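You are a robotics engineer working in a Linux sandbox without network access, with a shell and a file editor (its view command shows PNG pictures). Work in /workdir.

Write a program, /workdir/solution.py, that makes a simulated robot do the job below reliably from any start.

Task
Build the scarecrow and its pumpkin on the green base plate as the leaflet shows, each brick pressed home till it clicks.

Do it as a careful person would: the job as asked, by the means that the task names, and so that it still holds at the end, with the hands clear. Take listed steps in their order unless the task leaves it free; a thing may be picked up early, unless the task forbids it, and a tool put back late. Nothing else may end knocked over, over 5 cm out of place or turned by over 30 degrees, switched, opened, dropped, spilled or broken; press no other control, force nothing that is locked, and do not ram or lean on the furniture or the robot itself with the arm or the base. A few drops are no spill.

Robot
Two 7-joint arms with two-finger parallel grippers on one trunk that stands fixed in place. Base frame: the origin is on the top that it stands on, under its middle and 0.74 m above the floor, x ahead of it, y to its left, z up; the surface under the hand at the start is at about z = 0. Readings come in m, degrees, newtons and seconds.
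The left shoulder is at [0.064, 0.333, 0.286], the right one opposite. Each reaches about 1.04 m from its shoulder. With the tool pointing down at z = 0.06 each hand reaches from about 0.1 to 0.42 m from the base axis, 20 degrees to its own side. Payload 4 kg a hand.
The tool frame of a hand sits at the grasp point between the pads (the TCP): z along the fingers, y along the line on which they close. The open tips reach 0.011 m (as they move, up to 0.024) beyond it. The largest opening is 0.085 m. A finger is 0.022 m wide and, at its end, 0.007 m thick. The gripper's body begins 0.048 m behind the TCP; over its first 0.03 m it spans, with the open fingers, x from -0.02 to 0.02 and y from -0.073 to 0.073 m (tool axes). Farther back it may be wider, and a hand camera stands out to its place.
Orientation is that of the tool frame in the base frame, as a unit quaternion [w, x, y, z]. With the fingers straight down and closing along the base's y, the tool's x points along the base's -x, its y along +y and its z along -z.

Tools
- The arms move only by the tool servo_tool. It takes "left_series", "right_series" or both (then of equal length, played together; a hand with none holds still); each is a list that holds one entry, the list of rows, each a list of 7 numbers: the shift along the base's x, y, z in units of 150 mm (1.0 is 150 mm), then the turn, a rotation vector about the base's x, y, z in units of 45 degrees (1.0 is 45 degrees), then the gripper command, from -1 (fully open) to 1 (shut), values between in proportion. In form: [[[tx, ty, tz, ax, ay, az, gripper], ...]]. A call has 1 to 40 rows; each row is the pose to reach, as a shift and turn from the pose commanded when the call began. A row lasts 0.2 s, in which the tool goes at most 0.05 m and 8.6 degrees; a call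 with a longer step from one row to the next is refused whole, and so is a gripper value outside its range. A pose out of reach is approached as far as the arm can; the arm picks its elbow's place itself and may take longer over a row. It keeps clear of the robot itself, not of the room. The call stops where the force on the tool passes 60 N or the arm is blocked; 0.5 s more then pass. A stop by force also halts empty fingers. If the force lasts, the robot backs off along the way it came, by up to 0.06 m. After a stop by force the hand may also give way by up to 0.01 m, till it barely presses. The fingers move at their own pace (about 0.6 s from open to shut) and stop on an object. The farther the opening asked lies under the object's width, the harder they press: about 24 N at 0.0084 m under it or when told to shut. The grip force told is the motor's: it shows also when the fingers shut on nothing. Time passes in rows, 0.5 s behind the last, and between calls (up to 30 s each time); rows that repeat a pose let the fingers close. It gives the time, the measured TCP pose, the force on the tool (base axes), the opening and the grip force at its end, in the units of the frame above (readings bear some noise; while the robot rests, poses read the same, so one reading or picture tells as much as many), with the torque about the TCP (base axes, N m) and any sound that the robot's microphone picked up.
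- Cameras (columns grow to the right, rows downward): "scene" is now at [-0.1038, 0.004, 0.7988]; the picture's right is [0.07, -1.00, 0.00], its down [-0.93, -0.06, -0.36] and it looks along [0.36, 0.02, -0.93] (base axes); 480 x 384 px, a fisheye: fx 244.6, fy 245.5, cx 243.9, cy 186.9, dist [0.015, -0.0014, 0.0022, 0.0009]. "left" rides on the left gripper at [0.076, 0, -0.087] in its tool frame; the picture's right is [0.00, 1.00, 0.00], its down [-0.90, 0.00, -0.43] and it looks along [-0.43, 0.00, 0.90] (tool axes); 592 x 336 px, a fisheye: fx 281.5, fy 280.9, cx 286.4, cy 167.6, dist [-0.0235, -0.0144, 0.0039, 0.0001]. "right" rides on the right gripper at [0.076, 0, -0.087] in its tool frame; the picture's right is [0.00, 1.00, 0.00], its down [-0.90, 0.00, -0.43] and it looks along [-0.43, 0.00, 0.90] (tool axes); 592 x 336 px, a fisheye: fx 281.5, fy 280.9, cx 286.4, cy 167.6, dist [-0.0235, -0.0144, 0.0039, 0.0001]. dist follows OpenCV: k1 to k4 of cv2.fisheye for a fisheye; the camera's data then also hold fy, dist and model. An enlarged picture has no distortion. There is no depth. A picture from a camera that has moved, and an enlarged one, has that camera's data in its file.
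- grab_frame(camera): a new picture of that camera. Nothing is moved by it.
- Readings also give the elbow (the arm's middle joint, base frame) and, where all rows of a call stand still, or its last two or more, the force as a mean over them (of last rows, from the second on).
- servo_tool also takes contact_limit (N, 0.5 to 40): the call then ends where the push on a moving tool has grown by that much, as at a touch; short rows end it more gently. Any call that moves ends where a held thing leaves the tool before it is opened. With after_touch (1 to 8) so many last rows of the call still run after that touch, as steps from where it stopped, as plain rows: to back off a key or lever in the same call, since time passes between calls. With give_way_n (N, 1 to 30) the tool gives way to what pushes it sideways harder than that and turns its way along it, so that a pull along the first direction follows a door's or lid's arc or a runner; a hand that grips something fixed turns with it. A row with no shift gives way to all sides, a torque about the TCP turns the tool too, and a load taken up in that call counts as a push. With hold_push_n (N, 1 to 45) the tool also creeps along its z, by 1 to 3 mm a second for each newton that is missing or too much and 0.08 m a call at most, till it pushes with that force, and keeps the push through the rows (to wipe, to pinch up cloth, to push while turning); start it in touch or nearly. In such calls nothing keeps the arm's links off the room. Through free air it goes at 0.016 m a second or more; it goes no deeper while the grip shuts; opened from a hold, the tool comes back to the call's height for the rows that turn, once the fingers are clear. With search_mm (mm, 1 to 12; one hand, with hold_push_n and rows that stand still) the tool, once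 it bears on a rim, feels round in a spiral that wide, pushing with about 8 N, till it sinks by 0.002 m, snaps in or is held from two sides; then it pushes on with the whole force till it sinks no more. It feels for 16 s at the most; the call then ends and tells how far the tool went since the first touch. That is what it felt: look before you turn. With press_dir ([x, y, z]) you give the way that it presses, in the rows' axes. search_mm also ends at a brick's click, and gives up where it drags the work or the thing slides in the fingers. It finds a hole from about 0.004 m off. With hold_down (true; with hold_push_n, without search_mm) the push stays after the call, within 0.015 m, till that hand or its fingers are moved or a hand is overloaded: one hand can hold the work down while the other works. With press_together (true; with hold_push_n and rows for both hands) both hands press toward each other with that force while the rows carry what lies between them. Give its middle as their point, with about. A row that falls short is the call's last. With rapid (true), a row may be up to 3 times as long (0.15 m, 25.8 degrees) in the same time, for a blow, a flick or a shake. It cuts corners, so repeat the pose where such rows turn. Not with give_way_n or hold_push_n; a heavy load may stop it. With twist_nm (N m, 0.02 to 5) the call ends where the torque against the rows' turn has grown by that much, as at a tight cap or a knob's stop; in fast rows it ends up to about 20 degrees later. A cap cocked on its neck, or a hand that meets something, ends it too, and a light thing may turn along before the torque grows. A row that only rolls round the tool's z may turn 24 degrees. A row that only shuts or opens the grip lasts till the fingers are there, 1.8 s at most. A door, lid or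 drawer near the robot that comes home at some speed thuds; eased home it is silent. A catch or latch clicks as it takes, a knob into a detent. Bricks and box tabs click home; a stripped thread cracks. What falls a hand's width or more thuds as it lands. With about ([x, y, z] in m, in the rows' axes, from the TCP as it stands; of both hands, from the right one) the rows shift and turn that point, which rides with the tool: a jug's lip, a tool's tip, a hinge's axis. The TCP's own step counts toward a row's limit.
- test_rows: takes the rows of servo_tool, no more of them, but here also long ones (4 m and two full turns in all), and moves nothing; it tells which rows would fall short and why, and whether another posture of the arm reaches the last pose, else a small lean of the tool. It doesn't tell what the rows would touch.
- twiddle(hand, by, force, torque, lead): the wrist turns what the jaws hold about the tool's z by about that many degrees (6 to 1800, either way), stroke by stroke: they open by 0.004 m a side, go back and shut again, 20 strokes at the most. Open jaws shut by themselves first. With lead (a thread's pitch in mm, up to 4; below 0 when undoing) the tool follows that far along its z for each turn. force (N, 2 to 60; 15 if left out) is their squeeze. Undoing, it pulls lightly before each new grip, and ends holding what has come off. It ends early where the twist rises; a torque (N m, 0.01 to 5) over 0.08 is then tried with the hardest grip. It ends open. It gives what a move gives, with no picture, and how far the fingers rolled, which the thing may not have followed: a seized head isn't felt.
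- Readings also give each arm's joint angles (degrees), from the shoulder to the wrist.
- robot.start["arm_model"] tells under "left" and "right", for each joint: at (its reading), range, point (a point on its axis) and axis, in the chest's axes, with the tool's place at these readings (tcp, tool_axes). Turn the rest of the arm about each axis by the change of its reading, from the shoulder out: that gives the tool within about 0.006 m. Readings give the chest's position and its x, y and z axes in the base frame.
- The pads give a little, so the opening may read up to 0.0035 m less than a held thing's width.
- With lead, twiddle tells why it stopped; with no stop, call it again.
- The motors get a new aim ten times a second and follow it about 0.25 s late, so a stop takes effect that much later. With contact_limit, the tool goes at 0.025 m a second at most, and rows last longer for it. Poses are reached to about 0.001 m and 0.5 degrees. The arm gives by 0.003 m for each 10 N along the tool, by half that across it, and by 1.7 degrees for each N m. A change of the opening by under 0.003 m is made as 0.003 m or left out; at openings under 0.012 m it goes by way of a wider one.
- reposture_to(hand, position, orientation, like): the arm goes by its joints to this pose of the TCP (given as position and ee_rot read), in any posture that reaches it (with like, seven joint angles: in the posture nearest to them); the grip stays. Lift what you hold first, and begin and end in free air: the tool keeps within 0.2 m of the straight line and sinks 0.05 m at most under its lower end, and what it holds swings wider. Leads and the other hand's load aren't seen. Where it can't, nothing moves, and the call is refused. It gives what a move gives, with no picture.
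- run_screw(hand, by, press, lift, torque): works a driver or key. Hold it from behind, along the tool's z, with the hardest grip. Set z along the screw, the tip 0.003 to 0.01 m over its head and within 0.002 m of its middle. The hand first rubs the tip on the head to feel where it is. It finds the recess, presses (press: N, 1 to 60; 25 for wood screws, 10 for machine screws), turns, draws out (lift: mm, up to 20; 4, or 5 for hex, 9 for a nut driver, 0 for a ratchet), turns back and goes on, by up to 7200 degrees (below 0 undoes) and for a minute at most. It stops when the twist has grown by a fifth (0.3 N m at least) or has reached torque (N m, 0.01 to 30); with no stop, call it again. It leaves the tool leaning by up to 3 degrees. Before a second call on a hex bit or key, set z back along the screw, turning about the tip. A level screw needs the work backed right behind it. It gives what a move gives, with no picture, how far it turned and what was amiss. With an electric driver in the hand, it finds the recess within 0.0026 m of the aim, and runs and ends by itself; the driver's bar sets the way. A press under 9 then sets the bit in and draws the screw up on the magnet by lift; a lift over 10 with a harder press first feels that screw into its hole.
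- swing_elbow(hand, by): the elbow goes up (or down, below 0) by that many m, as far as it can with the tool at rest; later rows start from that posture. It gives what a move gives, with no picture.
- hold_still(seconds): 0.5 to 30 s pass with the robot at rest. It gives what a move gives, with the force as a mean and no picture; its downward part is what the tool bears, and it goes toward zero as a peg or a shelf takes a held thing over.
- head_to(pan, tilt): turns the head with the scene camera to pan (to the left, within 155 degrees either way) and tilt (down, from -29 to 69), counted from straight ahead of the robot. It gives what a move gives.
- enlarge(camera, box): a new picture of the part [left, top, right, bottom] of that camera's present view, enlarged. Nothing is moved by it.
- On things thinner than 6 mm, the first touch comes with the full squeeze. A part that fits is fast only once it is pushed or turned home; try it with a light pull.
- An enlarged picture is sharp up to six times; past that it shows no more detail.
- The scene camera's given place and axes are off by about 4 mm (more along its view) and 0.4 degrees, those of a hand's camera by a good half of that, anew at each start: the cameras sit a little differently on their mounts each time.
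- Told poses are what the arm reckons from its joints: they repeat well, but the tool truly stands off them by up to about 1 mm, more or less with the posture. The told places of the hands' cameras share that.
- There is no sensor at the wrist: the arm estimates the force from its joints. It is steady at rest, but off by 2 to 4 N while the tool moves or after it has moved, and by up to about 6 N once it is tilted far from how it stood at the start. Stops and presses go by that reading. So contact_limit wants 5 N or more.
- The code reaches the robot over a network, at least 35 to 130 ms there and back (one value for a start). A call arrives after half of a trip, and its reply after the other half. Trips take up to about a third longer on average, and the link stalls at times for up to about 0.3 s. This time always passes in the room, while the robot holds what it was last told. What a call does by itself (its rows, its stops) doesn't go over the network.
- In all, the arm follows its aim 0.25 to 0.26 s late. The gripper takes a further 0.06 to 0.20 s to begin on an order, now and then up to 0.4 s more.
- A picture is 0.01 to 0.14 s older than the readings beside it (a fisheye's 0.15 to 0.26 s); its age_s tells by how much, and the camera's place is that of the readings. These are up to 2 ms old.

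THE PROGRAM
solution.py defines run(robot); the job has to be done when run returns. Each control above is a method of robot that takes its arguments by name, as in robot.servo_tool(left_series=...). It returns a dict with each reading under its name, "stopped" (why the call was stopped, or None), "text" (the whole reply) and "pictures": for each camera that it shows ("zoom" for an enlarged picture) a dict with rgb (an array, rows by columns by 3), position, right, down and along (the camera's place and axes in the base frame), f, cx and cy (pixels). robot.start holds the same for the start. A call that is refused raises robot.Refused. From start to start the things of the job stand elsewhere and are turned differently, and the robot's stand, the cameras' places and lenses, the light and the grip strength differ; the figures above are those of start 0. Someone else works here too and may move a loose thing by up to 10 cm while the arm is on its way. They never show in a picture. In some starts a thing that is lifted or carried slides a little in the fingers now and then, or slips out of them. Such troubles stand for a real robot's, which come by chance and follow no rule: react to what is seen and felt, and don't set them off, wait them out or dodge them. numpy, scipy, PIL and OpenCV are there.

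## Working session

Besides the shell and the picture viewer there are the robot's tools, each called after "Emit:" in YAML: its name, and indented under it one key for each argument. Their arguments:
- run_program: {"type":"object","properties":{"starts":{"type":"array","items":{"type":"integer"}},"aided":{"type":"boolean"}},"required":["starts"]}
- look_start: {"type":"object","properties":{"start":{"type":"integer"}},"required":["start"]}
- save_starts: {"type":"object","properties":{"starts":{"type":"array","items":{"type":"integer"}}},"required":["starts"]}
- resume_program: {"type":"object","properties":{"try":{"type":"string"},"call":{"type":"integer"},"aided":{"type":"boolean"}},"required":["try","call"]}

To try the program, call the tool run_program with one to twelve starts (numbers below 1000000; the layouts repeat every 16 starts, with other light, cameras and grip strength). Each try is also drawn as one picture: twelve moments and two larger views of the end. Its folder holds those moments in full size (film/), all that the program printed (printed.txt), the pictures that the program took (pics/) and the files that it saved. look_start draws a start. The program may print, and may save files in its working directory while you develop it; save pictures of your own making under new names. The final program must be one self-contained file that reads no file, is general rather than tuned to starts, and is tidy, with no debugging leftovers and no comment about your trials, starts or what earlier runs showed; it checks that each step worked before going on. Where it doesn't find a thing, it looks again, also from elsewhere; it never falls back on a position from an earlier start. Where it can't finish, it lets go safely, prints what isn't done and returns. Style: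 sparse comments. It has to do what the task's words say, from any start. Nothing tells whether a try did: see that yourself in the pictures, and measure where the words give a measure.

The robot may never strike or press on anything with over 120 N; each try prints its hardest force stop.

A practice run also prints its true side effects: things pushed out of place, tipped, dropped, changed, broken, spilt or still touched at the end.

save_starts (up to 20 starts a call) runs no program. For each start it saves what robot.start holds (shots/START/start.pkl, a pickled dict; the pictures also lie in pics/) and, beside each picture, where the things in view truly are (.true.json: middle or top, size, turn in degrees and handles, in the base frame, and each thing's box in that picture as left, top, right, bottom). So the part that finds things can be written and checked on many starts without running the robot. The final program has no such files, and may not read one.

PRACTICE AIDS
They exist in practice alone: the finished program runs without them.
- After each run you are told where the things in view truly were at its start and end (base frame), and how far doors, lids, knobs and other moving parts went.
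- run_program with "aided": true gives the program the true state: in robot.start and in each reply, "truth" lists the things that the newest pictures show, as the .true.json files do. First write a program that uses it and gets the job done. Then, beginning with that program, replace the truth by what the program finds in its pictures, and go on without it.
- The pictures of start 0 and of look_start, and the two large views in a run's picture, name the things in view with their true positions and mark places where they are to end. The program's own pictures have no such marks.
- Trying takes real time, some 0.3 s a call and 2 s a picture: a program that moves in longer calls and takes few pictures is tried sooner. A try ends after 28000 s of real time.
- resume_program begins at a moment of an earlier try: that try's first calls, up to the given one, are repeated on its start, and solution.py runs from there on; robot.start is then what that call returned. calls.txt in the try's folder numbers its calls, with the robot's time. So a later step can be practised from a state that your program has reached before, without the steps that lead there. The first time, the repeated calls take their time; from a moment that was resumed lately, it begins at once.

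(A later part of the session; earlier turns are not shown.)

```bash
cd /workdir && cat src/30_motion.py src/40_world.py
```

```text
# ---------------------------------------------------------------- the arms

SAFE_HEIGHT = 0.35
ROW_SHIFT, ROW_TURN = 0.04, 7.5
LASTING_LAG = 0.6  # the share of the hand's lag that outlasts a short move
SIDE_STIFFNESS = 2000  # N/m
MOST_GIVE = 0.036  # how far the aim may lie under a pressing hand
OUTWARD_GIVE = 0.85  # how far a loaded hand gives outward for its way up, per metre of reach


def straight(a, b, step=ROW_SHIFT):
    """Poses from a (left out) to b, a row apart."""
    distance, angle = gap(b, a)
    count = int(np.ceil(max(distance / step, angle / ROW_TURN, 1e-3)))
    return [moved(a, difference(b, a) * k / count) for k in range(1, count + 1)]


def split_turn(a, b):
    """The turn from a to b as a tilt (rotation vector) and a following spin about the vertical (degrees)."""
    x, y, z, w = Rotation.from_matrix(b[:3, :3] @ a[:3, :3].T).as_quat()
    spin = wrap(np.degrees(2 * np.arctan2(z, w)))
    return rotation_vector(turn(Z, -spin)[:3, :3] @ b[:3, :3] @ a[:3, :3].T), spin


class Chain:
    """An arm's kinematics, to foresee where its joints go; the rolling joints keep some degrees to spare."""

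    def __init__(self, model, chest, spare):
        self.rest = np.radians(model["at"])
        self.points = apply(chest, model["point"])
        self.axes = unit(np.array(model["axis"]) @ chest[:3, :3].T)
        self.tool = chest @ pose(model["tcp"], np.array(model["tool_axes"]).T)
        margins = np.where(np.arange(7) % 2, 3, spare)
        self.low, self.high = np.radians(np.array(model["range"]) + np.outer(margins, [1, -1])).T
        self.low[3] = np.radians(16)
        self.shoulder = np.r_[self.points[0, :2], self.points[1, 2]]

    def forward(self, joints):
        matrix, origin = np.eye(3), np.zeros(3)
        points, axes = [], []
        for point, axis, angle in zip(self.points, self.axes, joints - self.rest):
            points.append(matrix @ point + origin)
            axes.append(matrix @ axis)
            matrix = matrix @ rotation(axis * angle)
            origin = points[-1] - matrix @ point
        return pose(origin, matrix) @ self.tool, np.array(points), np.array(axes)

    def solve(self, joints, target, rounds=3):
        for _ in range(rounds):
            tool, points, axes = self.forward(joints)
            error = difference(target, tool)
            jacobian = np.c_[np.cross(axes, tool[:3, 3] - points), axes].T
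            joints = joints + jacobian.T @ np.linalg.solve(jacobian @ jacobian.T + 1e-5 * np.eye(6), error)
        return joints, points, np.abs(error).max()

    def track(self, joints, path):
        """The joints at the end of a path and points along the forearm on the way; None if out of range."""
        low, high = np.minimum(self.low, joints - 0.02), np.maximum(self.high, joints + 0.02)
        forearm = []
        for target in path:
            before = joints
            joints, points, error = self.solve(joints, target)
            if error > 0.004 or (joints < low).any() or (joints > high).any() or np.abs(joints - before).max() > 0.6:
                return None
            forearm.append(np.linspace(points[3], points[5], 6))
        return joints, np.vstack(forearm)

    def polar(self, point):
        x, y = point[:2] - self.shoulder[:2]
        return np.hypot(x, y), np.degrees(np.arctan2(y, x))

    def at(self, radius, azimuth, z):
        return np.r_[self.shoulder[:2] + radius * turn(Z, azimuth)[:2, 0], z]

    def toward(self, azimuth):
        return pose(self.at(0.5, azimuth, SAFE_HEIGHT)) @ turn(Z, azimuth - 180) @ DOWN

    def stretch(self, tool):
        return np.linalg.norm(apply(tool, -WRIST_DEPTH * Z) - self.shoulder)

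    def raised(self, tool, z, straighten=False):
        """The pose lifted to a height, and drawn in if the arm would be too short there."""
        result = shift(z=z - tool[2, 3]) @ tool
        if straighten:
            back = np.r_[0, 0, 0, split_turn(tool, DOWN)[0]] * np.clip((z - tool[2, 3]) / 0.22, 0, 1)
            result = moved(result @ shift(z=-0.6 * WRIST_DEPTH), back) @ shift(z=0.6 * WRIST_DEPTH)
            result[2, 3] = z
        inward = unit((self.shoulder - apply(tool, -WRIST_DEPTH * Z)) * [1, 1, 0])
        limit = max(0.7, self.stretch(tool))
        for _ in range(60):
            if self.stretch(result) <= limit:
                break
            result = pose(0.005 * inward) @ result
        return result

    def perch(self, tool):
        """An upright pose high above a tool pose, and the plain elbow-up posture for it."""
        radius, azimuth = self.polar(apply(tool, -0.5 * WRIST_DEPTH * Z))
        roll = np.clip(wrap(split_turn(DOWN, tool)[1] - azimuth + 180), -160, 160)
        target = pose(self.at(np.clip(radius, 0.36, 0.55), azimuth, SAFE_HEIGHT)) @ turn(Z, azimuth + roll - 180) @ DOWN
        joints = np.radians([azimuth * np.sign(self.axes[0, 2]), 20, 0, 70, 0, 90, 0])
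        upright, _, axes = self.forward(joints)
        joints[6] = np.radians(split_turn(upright, target)[1]) * np.sign(axes[6, 2])
        return target, self.solve(joints, target, 8)[0]

    def crossings(self, a, b):
        """Ways from a to b: in a line or round the shoulder, spinning the short or the long way."""
        tilt, short = split_turn(a, b)
        (radius_a, azimuth_a), (radius_b, azimuth_b) = self.polar(a[:3, 3]), self.polar(b[:3, 3])
        for spin, round_about in itertools.product((short, short - np.copysign(360, short)), (False, True)):
            length = np.linalg.norm(b[:3, 3] - a[:3, 3])
            if round_about:
                length += max(radius_a, radius_b) * np.radians(abs(azimuth_b - azimuth_a)) * 0.4
            angle = np.hypot(spin, np.degrees(np.linalg.norm(tilt)))
            count = int(np.ceil(max(length / ROW_SHIFT, angle / ROW_TURN, 1e-3)))
            path = []
            for t in np.arange(1, count + 1) / count:
                position = a[:3, 3] + t * (b[:3, 3] - a[:3, 3])
                if round_about:
                    position = self.at(radius_a + t * (radius_b - radius_a),
                                       azimuth_a + t * (azimuth_b - azimuth_a), position[2])
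                path.append(pose(position, rotation(Z * np.radians(spin) * t) @ rotation(tilt * t) @ a[:3, :3]))
            yield path

    def routes(self, joints, a, b, skin, solids):
        """Free and reachable paths from a to b (up, across, down), lowest first, each with its last joints."""
        lowest = max(a[2, 3], b[2, 3])
        room_a, room_b = (min(0.012, clearance(apply(end, skin), solids)) - 0.002 for end in (a, b))
        heights = np.arange(lowest, max(lowest, SAFE_HEIGHT) + 0.03, 0.05)
        for straighten, z in itertools.product((False, True), heights):
            over_a, over_b = self.raised(a, z, straighten), self.raised(b, z, straighten)
            up, down = straight(a, over_a), straight(over_b, b)
            if clearance(swept(up, skin), solids) < room_a or clearance(swept(down, skin), solids) < room_b:
                continue
            near = gap(over_a, over_b)[0] < 0.03 and gap(over_a, over_b)[1] < 10
            for across in self.crossings(over_a, over_b):
                if clearance(swept(across, skin), solids) < (min(room_a, room_b) if near else 0.015):
                    continue
                path = up + across + across[-1:] + down
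                result = self.track(joints, path)
                if result and clearance(result[1], solids, 0.06) >= 0.055:
                    yield path, result[0]


class Lens:
    """A camera that takes enlarged, distortion-free pictures."""

    def __init__(self, robot, name):
        self.robot, self.name = robot, name
        self.data = robot.start["pictures"][name]
        self.correction, self.white = np.eye(4), None

    def picture(self, frame, points):
        """A view that takes in the points, and the camera's pose as the robot tells it."""
        data = self.data
        p = apply(inverse(frame), points)
        angle = np.minimum(np.arctan2(np.hypot(p[:, 0], p[:, 1]), p[:, 2]), 1.3)
        bent = angle * (1 + sum(k * angle ** (2 * n + 2) for n, k in enumerate(data["dist"])))
        pixels = unit(p[:, :2]) * bent[:, None] * data["f"] + [data["cx"], data["cy"]]
        size = np.array(data["rgb"].shape[1::-1])
        half = np.minimum(max(np.ptp(pixels, axis=0).max() / 2, 30), np.minimum(size / 2 - 1, 0.68 * size.min()))
        middle = np.clip((pixels.min(0) + pixels.max(0)) / 2, half, size - 1 - half)
        box = [int(v) for v in (*(middle - half), *(middle + half))]
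        zoom = self.robot.enlarge(camera=self.name, box=box)["pictures"]["zoom"]
        told = camera_frame(zoom)
        view = View(np.asarray(zoom["rgb"]), told @ self.correction, zoom["f"], zoom["cx"], zoom["cy"])
        view.white = self.white
        return view, told


class Ear:
    """Counts the bricks that are home: those that clicked, less those that popped off again."""

    def __init__(self):
        self.home = 0

    def listen(self, reply):
        heard = reply.get("heard") or ""
        self.home += heard.count("click") - heard.count("pop")
        return reply


class Arm:
    def __init__(self, robot, name, ear):
        self.robot, self.name, self.ear, self.reply = robot, name, ear, robot.start
        chest = pose(robot.start["chest position"], np.array(robot.start["chest axes"]).T)
        self.chain, self.wary_chain = (Chain(robot.start["arm_model"][name], chest, spare) for spare in (2, 8))
        self.lens = Lens(robot, name)
        self.aim, self.opening = self.tool, FULL_OPENING
        self.parked = self.calibrated = False
        self.idle_force = self.force

    def reading(self, what):
        return self.reply[f"{self.name}_{what}"]

    @property
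    def tool(self):
        w, x, y, z = self.reading("ee_rot")
        return pose(self.reading("position"), Rotation.from_quat([x, y, z, w]).as_matrix())

    @property
    def joints(self):
        return np.radians(self.reading("joint angles"))

    @property
    def width(self):
        return self.reading("width")

    @property
    def force(self):
        return np.array(self.reading("wrist_force"))

    def series(self, path):
        grip = float(np.clip(1 - 2 * self.opening / FULL_OPENING, -1, 1))
        steps = [difference(target, self.aim) / np.repeat([0.15, np.pi / 4], 3) for target in path]
        return {f"{self.name}_series": [[[*map(float, step), grip] for step in steps]]}

    def first_part(self, path):
        turned = [gap(target, self.aim)[1] > 165 for target in path[:40]]
        return turned.index(True) if any(turned) else len(turned)

    def can_follow(self, path):
        return "fall short" not in self.robot.test_rows(**self.series(path[:self.first_part(path)]))["text"]

    def follow(self, path, **options):
        """Plays a path, one pose a row. Returns why it stopped early, or None."""
        self.parked = False
        while path:
            count = self.first_part(path)
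            self.reply = self.ear.listen(self.robot.servo_tool(**self.series(path[:count]), **options))
            self.aim, path = path[count - 1], path[count:]
            note_reply(self, options)  #D
            stopped = self.reply["stopped"] or ("out of reach" if "out of reach" in self.reply["text"] else None)
            if stopped:
                self.aim = self.tool
                return stopped
        return None

    def go(self, path):
        stopped = self.follow(path)
        if stopped:
            bumped = "force" in stopped or "blocked" in stopped
            raise (Missing if bumped else Trouble)(f"the {self.name} arm stopped: {stopped}")

    def feel_toward(self, target):
        """Goes gently toward a pose, till a touch holds the hand twice at one place. Returns the way left."""
        for _ in range(4):
            before = self.tool
            if not self.follow(straight(self.aim, target, 0.005), contact_limit=8):
                return 0.0
            if min(gap(self.tool, before)[0], gap(self.tool, target)[0]) < 0.002:
                break
        return gap(self.tool, target)[0]

    def settle(self, target):
        """Goes to a pose nearby, making up for the lag that the joints' friction leaves."""
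        path = straight(self.aim, moved(target, LASTING_LAG * difference(self.aim, self.tool)), 0.01)
        self.go(path + path[-1:])
        self.idle_force = self.force

    def dab(self, target, height):
        """Comes down gently on a pose nearby from a height, anew if the hand is held up beside it."""
        for _ in range(3):
            over = shift(z=height) @ moved(target, LASTING_LAG * difference(self.aim, self.tool) * [1, 1, 0, 0, 0, 1])
            up = straight(self.aim, shift(z=over[2, 3] - self.aim[2, 3]) @ self.aim, 0.006)
            down = straight(over, shift(z=-height) @ over, 0.002)
            self.go(up + up[-1:] + straight(up[-1], over, 0.004) + down + down[-1:])
            miss = difference(self.tool, target)
            if np.hypot(*miss[:2]) < 0.0006 or miss[2] < 0.002:
                return
            note("  again", miss[:3] * 1e3)  #D

    def press(self, most, lowest, count):
        """Presses straight down, step by step, till so many bricks are home, a force is reached or the hand slips."""
        start, before = self.tool[:3, 3], self.ear.home  #D
        start = self.tool[:3, 3]
        give = Z + OUTWARD_GIVE * (start - self.chain.shoulder) * [1, 1, 0]
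        curve = []  #D
        while self.ear.home < count and self.tool[2, 3] - self.aim[2, 3] < MOST_GIVE:
            force, point = self.force - self.idle_force, self.tool[:3, 3]
            curve.append((point, force))  #D
            if force[2] > most or point[2] < lowest or apart(point, start) > 0.004:
                break
            step = -0.002 * Z if force[2] < 2 else force * [1, 1, 0] / SIDE_STIFFNESS - 0.002 * give
            if self.follow([pose(step) @ self.aim] * 2):
                break
        note_curve(curve + [(self.tool[:3, 3], self.force - self.idle_force)] * (self.ear.home >= count), self.ear.home - before)  #D

    def dwell(self, count):
        """Keeps up a press for a moment, as a click may come late."""
        if self.ear.home < count:
            self.follow([self.aim] * 5)
            note("  dwell", "CLICK" * (self.ear.home >= count))  #D

    def unload(self, keep=0.0):
        """Eases a press down to a force."""
        share = min(1.0, keep / max((self.force - self.idle_force)[2], 1.0))
        self.go(straight(self.aim, moved(self.tool, share * difference(self.aim, self.tool)), 0.006))

    def back_off(self, height):
        """Takes the load off a pressing hand and lifts it straight up."""
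        free = self.tool
        self.go(straight(self.aim, free, 0.006) + straight(free, shift(z=height) @ free, 0.015))

    def grip(self, opening):
        self.opening = opening
        self.follow([self.aim])

    def reposture(self, target, joints):
        x, y, z, w = Rotation.from_matrix(target[:3, :3]).as_quat()
        self.parked = False
        self.reply = self.robot.reposture_to(hand=self.name, position=target[:3, 3].tolist(),
                                             orientation=[float(v) for v in (w, x, y, z)],
                                             like=np.degrees(joints).tolist())
        self.ear.listen(self.reply)
        self.aim = self.tool
        if gap(self.tool, target)[0] > 0.01:
            raise Trouble(f"the {self.name} arm did not get to its new posture")

    def body(self):
        """Rough solids for the links and the hand."""
        _, points, _ = self.chain.forward(self.joints)
        links = [rod(points[a], points[b], radius) for a, b, radius in ((1, 3, 0.055), (3, 5, 0.05))]
        return links + [solid.placed(self.tool) for solid in HAND_BODY + finger_solids(self.width)]

    def look(self, points):
        view, told = self.lens.picture(self.tool @ CAMERA_MOUNT, points)
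        view.tool = told @ inverse(CAMERA_MOUNT)
        view.screens = [s.placed(view.tool).grown(0.001) for s in finger_solids(self.width)]
        return view


# ---------------------------------------------------------------- the table and what is on it

class Step:
    """A brick of the leaflet: its middle in studs from the plate's middle, and the height it stands at.

    Its spots are where it is pressed: the middle, and then over each end of what bears it.
    """

    def __init__(self, name, kind, across, back, height, angle=0, studs=4, ends=0.0):
        self.name, self.kind, self.studs = name, kind, studs
        self.seat = shift(across * PITCH, back * PITCH, height + kind.height) @ turn(Z, angle)
        self.spots = [shift(x * PITCH) for x in dict.fromkeys((0, ends, -ends))]


STEPS = [
    Step("left boot", FOOT, -2, 0.5, 0, 90, studs=6, ends=0.5),
    Step("right boot", FOOT, 2, 0.5, 0, 90, studs=6, ends=0.5),
    Step("left leg", LEG, -2, 1, BRICK_HEIGHT),
    Step("right leg", LEG, 2, 1, BRICK_HEIGHT),
    Step("hips", HIPS, 0, 1, 2 * BRICK_HEIGHT, studs=8, ends=2),
    Step("chest", CHEST, 0, 1, 3 * BRICK_HEIGHT, studs=8, ends=1),
    Step("arms", ARMS, 0, 1, 4 * BRICK_HEIGHT, studs=8, ends=1),
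    Step("left hand", HAND, -3, 1, 5 * BRICK_HEIGHT),
    Step("right hand", HAND, 3, 1, 5 * BRICK_HEIGHT),
    Step("head", ROUND, 0, 1, 5 * BRICK_HEIGHT),
    Step("brim", BRIM, 0, 1, 6 * BRICK_HEIGHT),
    Step("hat", HAT, 0, 1, 6 * BRICK_HEIGHT + PLATE_HEIGHT),
    Step("pumpkin", ROUND, 0, -2, 0),
]

TABLE = block((-2, 2), (-2, 2), (-1, 0))
BOARD, TUB = (Solid(shift(z=size[2] / 2), np.array(size) / 2) for size in (BOARD_SIZE, BIN_SIZE))
BIN = [TUB.grown([0.006, 0.006, 0]), TUB.grown([-0.03, -0.03, 0.025])]
LEAFLET = [Solid(SHEET @ shift(z=-0.03), (LEAFLET_WIDTH / 2, SHEET_LENGTH / 2, 0.03)),
           block((-LEAFLET_WIDTH / 2, LEAFLET_WIDTH / 2), (0.03, 0.12), (0, LEAFLET_HEIGHT / 2))]
MAST = [rod((0, 0, 0), (0, 0, 0.06), 0.052), block((-0.12, 0.072), (-0.027, 0.027), (0.055, 0.115)),
        rod((0, 0, 0.1), (-0.125, 0, 0.66), 0.022)]


class World:
    def __init__(self, shoulders):
        self.plate = self.board = self.leaflet = self.bin = None
        self.built, self.loose = [], []
        self.trunk = list(MAST)
        for shoulder in shoulders:
            self.trunk += [rod(shoulder * [1, 1, 0], shoulder, 0.05), rod(shoulder - 0.06 * Z, shoulder + 0.05 * Z, 0.072)]

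    def structure(self):
        """The plate with the bricks that are on it, in the plate's frame."""
        parts = [BASE.shape.placed(np.eye(4))] + [step.kind.shape.placed(step.seat) for step in self.built]
        return Shape(np.vstack([part.edges for part in parts]), [s for part in parts for s in part.solids])

    def tower(self):
        return [step.kind.hull.placed(self.plate @ step.seat) for step in self.built]

    def next_step(self):
        return next((step for step in STEPS if step not in self.built), None)

    def uncovered(self):
        """The built steps with nothing on them, the latest first."""
        hulls = [step.kind.hull.placed(step.seat) for step in self.built]
        return [step for step in reversed(self.built)
                if clearance(apply(step.seat, step.kind.studs + 0.001 * Z), hulls) > 0]

    def top(self):
        return self.plate[2, 3] + STUD_HEIGHT + max([0] + [step.seat[2, 3] for step in self.built])

    def furniture(self):
        solids = [] if self.leaflet is None else [s.placed(self.leaflet) for s in LEAFLET]
        return solids + ([] if self.bin is None else [s.placed(self.bin) for s in BIN])

    def ground(self):
        return [TABLE] + ([] if self.board is None else [BOARD.grown([0.003, 0.003, 0]).placed(self.board)])

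    def things(self, but=None):
        solids = self.trunk + [s.grown(0.004) for s in self.furniture()]
        if self.plate is not None:
            solids += [BASE.hull.placed(self.plate)] + self.tower()
        return solids + [brick.solid for brick in self.loose if brick is not but]

    def solids(self, but=None):
        return self.ground() + self.things(but)

    def off_board(self, point):
        """How far a point is beyond the board's edge; below zero on the board."""
        if self.board is None:
            return np.inf
        return (np.abs(apply(inverse(self.board), point))[..., :2] - BOARD.half[:2]).max(-1)

    def off_plate(self, point):
        if self.plate is None:
            return np.inf
        return (np.abs(apply(inverse(self.plate), point))[..., :2] - BASE.body.half[:2]).max(-1)

    def plate_is_level(self):
        return self.off_board(apply(self.plate, BASE.body.corners())).max() < 0.03

    def floor(self, point):
        """The height at which a loose brick lies at a point."""
        if self.off_plate(point) < 0:
            return self.plate[2, 3] + STUD_HEIGHT
        return BOARD_SIZE[2] if self.off_board(point) < 0 else 0.0

    def of_kind(self, kind):
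        return [brick for brick in self.loose if brick.kind is kind]

    def strays(self):
        """The loose bricks that lie on the plate or on what is built."""
        return [brick for brick in self.loose if self.off_plate(apply(brick.frame, brick.kind.skin)).min() < -0.004]

    def forget(self, brick):
        self.loose = [other for other in self.loose if other is not brick]

    def free_spots(self, kind):
        """Places on the board or close beside it, each with the room round it."""
        points = apply(self.board, np.mgrid[-0.42:0.43:0.035, -0.21:0.22:0.03, 0:1].reshape(3, -1).T)
        edge = self.off_board(points)
        points[:, 2] = np.where(edge < 0, BOARD_SIZE[2], 0)
        room = np.min([solid.distance(points + 0.01 * Z) for solid in self.things()], 0)
        room = np.minimum(room, np.abs(edge) + np.where(edge < 0, 0.012, -0.005)) - kind.radius
        return [(point, min(space, 0.05)) for point, space in zip(points, room) if space > 0.02]

    def nudge(self, offset):
        """Shifts all that the head camera placed."""
        for name in ("board", "leaflet", "bin"):
            if getattr(self, name) is not None:
                setattr(self, name, pose(offset) @ getattr(self, name))
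        for brick in self.loose:
            brick.frame = pose(offset) @ brick.frame
```

```bash
cd /workdir && cat src/50_planning.py src/27_things.py
```

```text
# ---------------------------------------------------------------- choosing grasps

LOOKING_DISTANCE = 0.075
RELEASE_GAP = 0.004
SEATING_TILTS = (0, -10, 10, -18, 18, -25, 25, -32, 32)
CARRYING_TILTS = (0, -12, 12, -24, 24, -34, 34, -44, 44)
AWKWARD_TILTS, SKEWS = range(-56, 57, 7), (0, -15, 15, -30, 30)
AXES = np.vstack([np.eye(3), -np.eye(3)])


def upward(kind, frame):
    """The direction in the brick that points up."""
    up = AXES[(AXES @ frame[2, :3]).argmax()]
    return unit(frame[2, :3] * [1, 1, 0]) if kind.cylinder and not up[2] else up


def standing(up):
    """An attitude in which a given direction in the brick points up."""
    side = unit(np.cross(up, np.eye(3)[np.abs(up).argmin()]))
    return pose(matrix=np.array([side, np.cross(up, side), up]))


def next_ups(kind, up):
    """The directions in a fallen brick to bring up next, each a quarter turn that the fingers can span."""
    sideways = [turn(Z, a)[:3, 0] for a in range(0, 360, 45 if kind.cylinder else 90)]
    if up[2]:
        spanned = [new for new in sideways if extent(kind.body, np.cross(up, new)) < 0.033]
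        return [new for new in spanned if extent(kind.body, new) < 0.02] or spanned
    return [Z] if extent(kind.body, np.cross(up, Z)) < 0.033 else [X, -X]


def extent(solid, direction):
    if solid.cylinder:
        return np.hypot(*direction[:2]) * solid.half[0] + abs(direction[2]) * solid.half[2]
    return np.abs(direction) @ solid.half


class Grasp:
    """The tool's pose in the brick's frame, and the fingers' opening on the way there.

    The entry is that pose before the fingers shut; where it differs, they turn the brick square.
    """

    def __init__(self, tool, width, opening, cost, entry=None):
        self.tool, self.width, self.opening, self.cost = tool, width, opening, cost
        self.entry = tool if entry is None else entry


def grasps(kind, frame, tilts, skews=(0,)):
    up = upward(kind, frame)
    box = kind.body if up[2] > 0 else kind.hull
    if not kind.cylinder:
        closings = [axis for axis in AXES if not axis @ up]
    elif up[2]:
        closings, skews = [turn(Z, a)[:3, 0] for a in range(0, 360, 15)], (0,)
    else:
        closings = [np.cross(up, Z), np.cross(Z, up), Z, -Z]
    height = 2 * extent(box, up)
    depths = {height - 0.0012: 0} if height < 0.012 else {min(height - 0.006, 0.024): 0, min(height - 0.0105, 0.018): 0.6}
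    for closing in closings:
        width, along = 2 * extent(box, closing), np.cross(up, closing)
        spare = extent(box, along) - 0.01
        offsets = [0.0] + [s * d for d in (0.006, 0.016, 0.032, 0.048) if d < spare and not kind.cylinder for s in (1, -1)]
        for tilt, skew, offset, depth, space in itertools.product(tilts, skews, offsets, depths, (0.008, 0.0035)):
            matrix = np.c_[along, closing, -up] @ turn(Y, tilt)[:3, :3]
            slope = abs(np.sin(np.radians(tilt)))
            opening = width / np.cos(np.radians(skew)) + 0.022 * np.tan(np.radians(abs(skew))) + 2 * space
            if opening > FULL_OPENING or depth - 0.011 * slope < 0.001:
                continue
            tip = box.frame[:3, 3] + along * (offset + 0.007 * matrix[:, 2] @ along)
            tip = tip + up * (height / 2 - depth + 0.011 * slope)
            cost = abs(tilt) * (0.15 if height < 0.012 else 0.04) + 120 * abs(offset) + depths[depth]
            cost += 20 * max(width - 0.032, 0) + (0.5 if space < 0.005 else 0) + 0.08 * abs(skew)
            tool = pose(tip - matrix[:, 2] * tip_reach(width), matrix)
            yield Grasp(tool, width, opening, cost, pose(tip) @ turn(up, skew) @ pose(-tip) @ tool)


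def turning_grasps(kind, up, new):
    """Slanting grasps with which the hand clears the table both before and after a quarter turn."""
    width = 2 * extent(kind.hull, np.cross(up, new))
    for sign, tilt, space in itertools.product((1, -1), (45, 35, 55), (0.008, 0.0035)):
        closing, cos, sin = sign * np.cross(up, new), np.cos(np.radians(tilt)), np.sin(np.radians(tilt))
        along, tip = -up * cos - new * sin, kind.hull.frame[:3, 3]
        for way, slope in ((up, sin), (new, cos)):
            half = extent(kind.hull, way)
            tip = tip + way * max(half - 0.02, 0.011 * slope + 0.002 - half)
        tool = pose(tip - along * tip_reach(width), np.c_[np.cross(closing, along), closing, along])
        yield Grasp(tool, width, width + 2 * space, 0.5 if space < 0.005 else 0)


def cargo_skin(kind, grasp):
    return np.vstack([hand_skin(grasp.width), apply(inverse(grasp.tool), kind.skin)])


def lifted(tool):
    return shift(z=0.025) @ tool @ shift(z=-0.025)


class Goal:
    """Where a brick is to go; with no step it is only put down."""

    def __init__(self, frame, step=None, cost=0.0):
        self.frame, self.step, self.cost = frame, step, cost


class Plan:
    def __init__(self, arm, brick, grasp, goal, cost):
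        self.arm, self.brick, self.grasp, self.goal, self.cost = arm, brick, grasp, goal, cost
        self.tool = brick.frame @ grasp.entry
        self.approach = self.tool @ shift(z=-LOOKING_DISTANCE)


class Planner:
    def __init__(self, world, arms):
        self.world, self.arms = world, arms
        self.barred = []
        self.worst_direct = 3.5

    @contextlib.contextmanager
    def trial(self, arm, tool):
        """Bars a pose from the next plans if what is tried there fails."""
        self.barred.append((arm, tool))
        yield
        self.barred.pop()

    def above(self, goal, kind, held):
        """The tool's pose from which a held brick goes straight down to its goal."""
        rise = 0.045
        if goal.step:
            rise = max(rise, self.world.top() + 0.025 + kind.height - goal.frame[2, 3])
        return shift(z=rise) @ goal.frame @ inverse(held)

    def strain(self, arm, tool):
        """A cost for working near the ends of the arm's reach."""
        stretch = arm.chain.stretch(tool)
        if not 0.25 < stretch < 0.726 or any(a is arm and gap(tool, t)[0] < 0.03 and gap(tool, t)[1] < 12 for a, t in self.barred):
            return np.inf
        return 12 * max(stretch - 0.64, 0) + 12 * max(0.3 - stretch, 0)

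    def arrival(self, arm, target, opening, solids):
        """The joints with which the empty hand gets to a pose, or None."""
        if gap(arm.aim, target)[0] < 0.05 and gap(arm.aim, target)[1] < 20:
            start, joints = arm.aim, arm.joints
        else:
            start, joints = arm.chain.perch(target)
        route = next(arm.wary_chain.routes(joints, start, target, hand_skin(opening), solids), None)
        return route and route[1]

    def delivery(self, arm, joints, start, kind, grasp, goal, solids):
        """Whether a held brick can be brought to its goal."""
        tool, above = goal.frame @ grasp.tool, self.above(goal, kind, inverse(grasp.tool))
        routes = arm.wary_chain.routes(joints, start, above, cargo_skin(kind, grasp), solids)
        return any(arm.chain.track(end, straight(above, shift(z=-0.008) @ tool)) for _, end in itertools.islice(routes, 3))

    def best_goal(self, arm, joints, start, kind, grasp, goals, solids):
        options = []
        for goal in goals:
            tool = goal.frame @ grasp.tool
            options.append((goal.cost + self.strain(arm, tool) + 0.003 * gap(tool, start)[1], goal, tool))
        tries = 0
        for cost, goal, tool in sorted(options, key=lambda option: option[0]):
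            if np.isinf(cost) or tries == 3:
                break
            opening = grasp.width + 2 * RELEASE_GAP
            if all(hand_room(shift(z=z) @ tool, opening, solids) > 0.0005 for z in (0, 0.02, 0.05, 0.09)):
                tries += 1
                if self.delivery(arm, joints, start, kind, grasp, goal, solids):
                    return cost, goal
        return np.inf, None

    def plan(self, brick, arms, choice, goals, limit=np.inf, margin=0.007):
        """The cheapest way to pick a brick with one of a choice of grasps and bring it to a goal, or None."""
        things, ground = self.world.things(brick), self.world.ground()
        options = []
        for grasp, arm in itertools.product(choice, arms):
            tool = brick.frame @ grasp.entry
            slant = 180 - lean(tool @ CAMERA_MOUNT)
            cost = grasp.cost + self.strain(arm, tool) + (0.4 if arm.parked else 0) + 0.025 * max(slant - 48, 0)
            if gap(arm.aim, tool)[0] < 0.13:
                cost += min(0.02 * gap(arm.aim, tool)[1], 0.7)
            options.append((cost, arm, grasp, tool))
        best, tries = None, 0
        for cost, arm, grasp, tool in sorted(options, key=lambda option: option[0]):
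            if cost >= limit or tries == 60:
                break
            room = np.inf
            for back in (0, 0.012, 0.03):
                if room >= 0.0005:
                    room = min(room, hand_room(tool @ shift(z=-back), grasp.opening, things, margin))
            cost += 400 * max(0.005 - room, 0) + 600 * max(0.0025 - room, 0)
            if room < 0.0005 or cost >= limit or any(hand_room(tool, opening, ground, margin) < 0.0003
                                                     for opening in (grasp.width + 0.006, grasp.opening)):
                continue
            ends = [goal for goal in goals if np.isfinite(self.strain(arm, goal.frame @ grasp.tool))
                    and hand_room(goal.frame @ grasp.tool, grasp.width + 2 * RELEASE_GAP, ground + things) > 0.0005]
            if not ends:
                continue
            tries += 1
            approach = tool @ shift(z=-LOOKING_DISTANCE)
            joints = self.arrival(arm, approach, grasp.opening, self.world.solids())
            there_and_back = straight(approach, tool) + straight(tool, lifted(tool))
            result = joints is not None and arm.chain.track(joints, there_and_back)
            if result:
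                more, goal = self.best_goal(arm, result[0], lifted(tool), brick.kind, grasp, ends, ground + things)
                if cost + more < limit:
                    limit = cost + more
                    best = Plan(arm, brick, grasp, goal, limit)
                    limit -= 0.15
        return best

    def seats(self, step):
        return [Goal(self.world.plate @ step.seat @ turn(Z, angle), step) for angle in step.kind.turns]

    def resting_places(self, kind, arms):
        """A few free points near the plate that are well in reach and away from tall things."""
        world = self.world
        tall = world.trunk + world.furniture()

        def merit(spot):
            point, room = spot
            reach = min(abs(arm.chain.polar(point)[0] - 0.45) for arm in arms)
            distance = apart(point, world.plate[:3, 3])
            nearest = min(solid.distance(point + 0.07 * Z) for solid in tall)
            return (20 * room - 6 * max(reach - 0.1, 0) - 2 * distance - 12 * max(0.17 - distance, 0)
                    - 12 * max(0.16 - nearest, 0) - 0.8 * (point[2] == 0))

        chosen = []
        for point, _ in sorted(world.free_spots(kind), key=merit, reverse=True):
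            if len(chosen) < 6 and all(apart(point, other) > 0.07 for other in chosen):
                chosen.append(point)
        return chosen

    def turning_cost(self, kind, frame, solids):
        """Roughly what the next quarter turn of a fallen brick will cost; nothing for an upright one."""
        up = upward(kind, frame)
        if up[2] == 1:
            return 0
        options = [(self.strain(arm, frame @ grasp.tool), arm, grasp) for new in next_ups(kind, up)
                   for grasp in turning_grasps(kind, up, new) if not grasp.cost for arm in self.arms]
        roomy = ((cost, arm, frame @ grasp.tool, grasp.opening) for cost, arm, grasp in sorted(options, key=lambda o: o[0])
                 if np.isfinite(cost) and hand_room(frame @ grasp.tool, grasp.opening, solids) > 0.003)
        for k, (cost, arm, tool, opening) in enumerate(itertools.islice(roomy, 4)):
            if self.arrival(arm, tool, opening, solids) is not None:
                inward = unit((arm.chain.shoulder - tool[:3, 3]) * [1, 1, 0])
                return cost + max(inward @ tool[:3, 2], 0) + 0.3 * k
        return np.inf

    def put_downs(self, brick, up, arms):
        goals, solids = [], self.world.solids(brick)
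        for k, point in enumerate(self.resting_places(brick.kind, arms)):
            for yaw in range(0, 360, 45):
                frame = resting(brick.kind, turn(Z, yaw) @ standing(up), point, point[2])
                goals.append(Goal(frame, cost=0.15 * k + self.turning_cost(brick.kind, frame, solids)))
        return [goal for goal in goals if np.isfinite(goal.cost)]

    def toward(self, step, brick, arms):
        """The next move that gets a brick nearer to its seat: straight there, turned over or to a better place."""
        if upward(brick.kind, brick.frame)[2] < 1:
            return self.turn_over(brick, arms) or self.aside(brick, arms)
        choice = grasps(brick.kind, brick.frame, SEATING_TILTS)
        return self.plan(brick, arms, choice, self.seats(step), self.worst_direct) or self.aside(brick, arms)

    def aside(self, brick, arms):
        """A move to a free place, if need be with an awkward grasp and little room."""
        kind, frame = brick.kind, brick.frame
        goals = self.put_downs(brick, upward(kind, frame), arms)
        return (self.plan(brick, arms, grasps(kind, frame, CARRYING_TILTS), goals)
                or self.plan(brick, arms, grasps(kind, frame, AWKWARD_TILTS, SKEWS), goals, margin=0.001))

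    def turn_over(self, brick, arms):
        up, best = upward(brick.kind, brick.frame), None
        for new in next_ups(brick.kind, up):
            choice, goals = turning_grasps(brick.kind, up, new), self.put_downs(brick, new, arms)
            best = self.plan(brick, arms, choice, goals, best.cost if best else np.inf) or best
        return best

    def pressing_poses(self, arm, point):
        """Poses of the shut hand with its tips on a point, the most upright first."""
        solids, facing = self.world.solids(), split_turn(DOWN, arm.aim)[1]
        for tilt, yaw in itertools.product(SEATING_TILTS, (0, 90, -90, 180)):
            tips = pose(point) @ turn(Z, facing + yaw) @ DOWN @ turn(Y, tilt)
            tool = tips @ shift(0.011 * np.sign(tilt), 0, -tip_reach(0))
            if np.isfinite(self.strain(arm, tool)) and hand_room(shift(z=0.008) @ tool, 0, solids) > 0.002:
                yield tool

    def choose_facing(self, arms):
        """The plate looks the same both ways round: take the way in which the pumpkin is easiest to set."""
        world, step = self.world, STEPS[-1]
        loose, world.loose, world.built = world.loose, [], STEPS[:-1]
        options = []
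        for plate in (world.plate, world.plate @ turn(Z, 180)):
            world.plate = plate
            point = self.resting_places(step.kind, arms)[0]
            stand_in = Brick(step.kind, resting(step.kind, np.eye(4), point, point[2]))
            plan = self.plan(stand_in, arms, grasps(step.kind, stand_in.frame, SEATING_TILTS), self.seats(step))
            options.append((plan.cost if plan else np.inf, plate))
        world.plate, world.loose, world.built = min(options, key=lambda option: option[0])[1], loose, []
        note('facing', [round(o[0], 1) for o in options])  #D

    def boxed_in(self, brick, arms):
        """Whether the scarecrow, once it has grown, will be in the way of picking this brick."""
        world = self.world
        if apart(brick.middle, world.plate[:3, 3]) > 0.2:
            return False
        built, loose = world.built, world.loose
        last = max(k for k, step in enumerate(STEPS) if step.kind is brick.kind)
        world.built, world.loose = STEPS[:last], [brick]
        plan = self.toward(STEPS[last], brick, arms)
        world.built, world.loose = built, loose
        return plan is None or plan.cost > 2.4

    def viewpoints(self, arm, point, distance, lowest, unlike=None):
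        """Tool poses from which the hand's camera sees a point, the easiest first."""
        solids = self.world.solids()
        walls = self.world.trunk + self.world.furniture()
        options = []
        for yaw, tilt in itertools.product(range(0, 360, 30), (0, -20, 20, -40, 35)):
            attitude = turn(Z, yaw) @ DOWN @ turn(Y, tilt)
            tool = pose(point - apply(attitude @ CAMERA_MOUNT, distance * Z)) @ attitude
            roll = wrap(yaw + 180 - arm.chain.polar(tool[:3, 3])[1])
            alike = 0 if unlike is None else max(110 - gap(tool, unlike)[1], 0)
            if tool[2, 3] > lowest:
                options.append((self.strain(arm, tool) + 0.03 * abs(tilt) + 0.006 * abs(abs(roll) - 60) + 0.3 * alike, tool))
        for cost, tool in sorted(options, key=lambda option: option[0]):
            eye = apply(tool, CAMERA_MOUNT[:3, 3])
            if np.isfinite(cost) and hand_room(tool, FULL_OPENING, solids) > 0.015 \
                    and hidden(disc(point, 0.03), eye, walls).mean() < 0.3 \
                    and self.arrival(arm, tool, FULL_OPENING, solids) is not None:
                yield tool


# ---------------------------------------------------------------- finding the board, the leaflet and the bin

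def border(length, width, grow, z=0.0):
    """Points along the four sides of a rectangle, without its corners, each moved outward."""
    t = np.linspace(-0.42, 0.42, 8)[:, None]
    sides = [t * length * X + s * (width / 2 + grow) * Y for s in (-1, 1)]
    sides += [t * width * Y + s * (length / 2 + grow) * X for s in (-1, 1)]
    return np.vstack(sides) + z * Z


SHEET = shift(z=LEAFLET_HEIGHT / 2) @ turn(X, np.degrees(np.arctan2(LEAFLET_HEIGHT, LEAFLET_RUN)))
SHEET_LENGTH = np.hypot(LEAFLET_HEIGHT, LEAFLET_RUN)


# Probes: points that look pale, and for each two more of which at least one looks warm.

def board_probes(d):
    return np.array([border(*BOARD_SIZE[:2], grow, BOARD_SIZE[2]) for grow in (-d, d, d)])


def leaflet_probes(d):
    return apply(SHEET, [border(LEAFLET_WIDTH, SHEET_LENGTH, grow) for grow in (-d, d, d)])


def bin_probes(d):
    length, width, height = BIN_SIZE
    wall, contents = border(length, width, -0.006, 0.75 * height), border(length / 3, width / 3, 0, height / 2)
    return np.array([np.vstack([wall, wall])] + [np.vstack([border(length, width, d, z), contents]) for z in (height, 0)])


def paleness(view, grey):
    """1 where a picture is about as pale as a given grey, -1 where it is as warm as wood, else 0."""
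    warmth = np.log((view.smooth[..., 0] + 8) / (view.smooth[..., 2] + 8) * (grey[2] + 8) / (grey[0] + 8))
    result = np.interp(warmth, (-0.25, -0.1, 0.24, 0.42), (0, 1, 1, -1)) * ~view.covered()
    return np.pad(result[1:-1, 1:-1], 1).astype(np.float32)


def find_pale(view, pale, probes, period, allowed):
    """The pose of a pale thing on the wooden table, and a score up to 1."""
    matrix = view.frame[:3, :3].astype(np.float32)

    def ranked(places, yaws, d):
        points = probes(d)
        offsets = (places - view.eye).astype(np.float32) @ matrix
        results = []
        for yaw in yaws:
            p = offsets[:, None] + apply(turn(Z, yaw), points.reshape(-1, 3)).astype(np.float32) @ matrix
            values = view.sample(pale, view.f * p[..., :2] / p[..., 2:] + view.centre).reshape(-1, *points.shape[:2])
            scores = (values[:, 0] - np.minimum(values[:, 1], values[:, 2])).mean(1) / 2
            results.append(np.c_[scores, places[:, :2], np.full(len(places), yaw)])
        results = np.vstack(results)
        return results[np.argsort(-results[:, 0])]

    def refined(guess):
        for step, d in ((0.005, 0.008), (0.0015, 0.004)):
            around = np.mgrid[-5:6, -5:6, 0:1].reshape(3, -1).T * step
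            guess = ranked(around + [*guess[1:3], 0], guess[3] + np.arange(-5, 6) * step * 200, d)[0]
        return guess

    places = np.mgrid[0.1:1.1:0.02, -0.95:0.95:0.02, 0:1].reshape(3, -1).T
    guesses, found = ranked(places[allowed(places)], np.arange(0, period, 5), 0.018), []
    for _ in range(5):
        found.append(refined(guesses[0]))
        guesses = guesses[(apart(guesses[:, 1:], guesses[0, 1:]) > 0.04) | (np.abs(wrap(guesses[:, 3] - guesses[0, 3])) > 20)]
    score, x, y, yaw = max(found, key=lambda guess: guess[0])
    return shift(x, y) @ turn(Z, yaw), score
```

```bash
cd /workdir && cat dev/pics.py; python3 dev/pics.py 043_start125 463 473 481 483 494 503
```

```text
import sys; sys.path.insert(0,'/workdir/dev')
from common import *
import cv2,numpy as np
R=Replay(sys.argv[1]); ims=[]
for n in map(int,sys.argv[2:]):
    while R.log[n][0] not in('enlarge','grab_frame'): n-=1
    p=list(R.reply(n)['pictures'].values())[0]; im=cv2.resize(p['rgb'][...,::-1],(500,int(500*p['rgb'].shape[0]/p['rgb'].shape[1]))); im=np.pad(im,((0,max(0,500-im.shape[0])),(0,0),(0,0)))[:500].copy(); cv2.putText(im,str(n),(5,20),0,.7,(0,0,255),2); ims.append(im)
while len(ims)%3 and len(ims)>3: ims.append(ims[0]*0)
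cv2.imwrite('/tmp/m.png',np.vstack([np.hstack(ims[i:i+3]) for i in range(0,len(ims),3)]))
```

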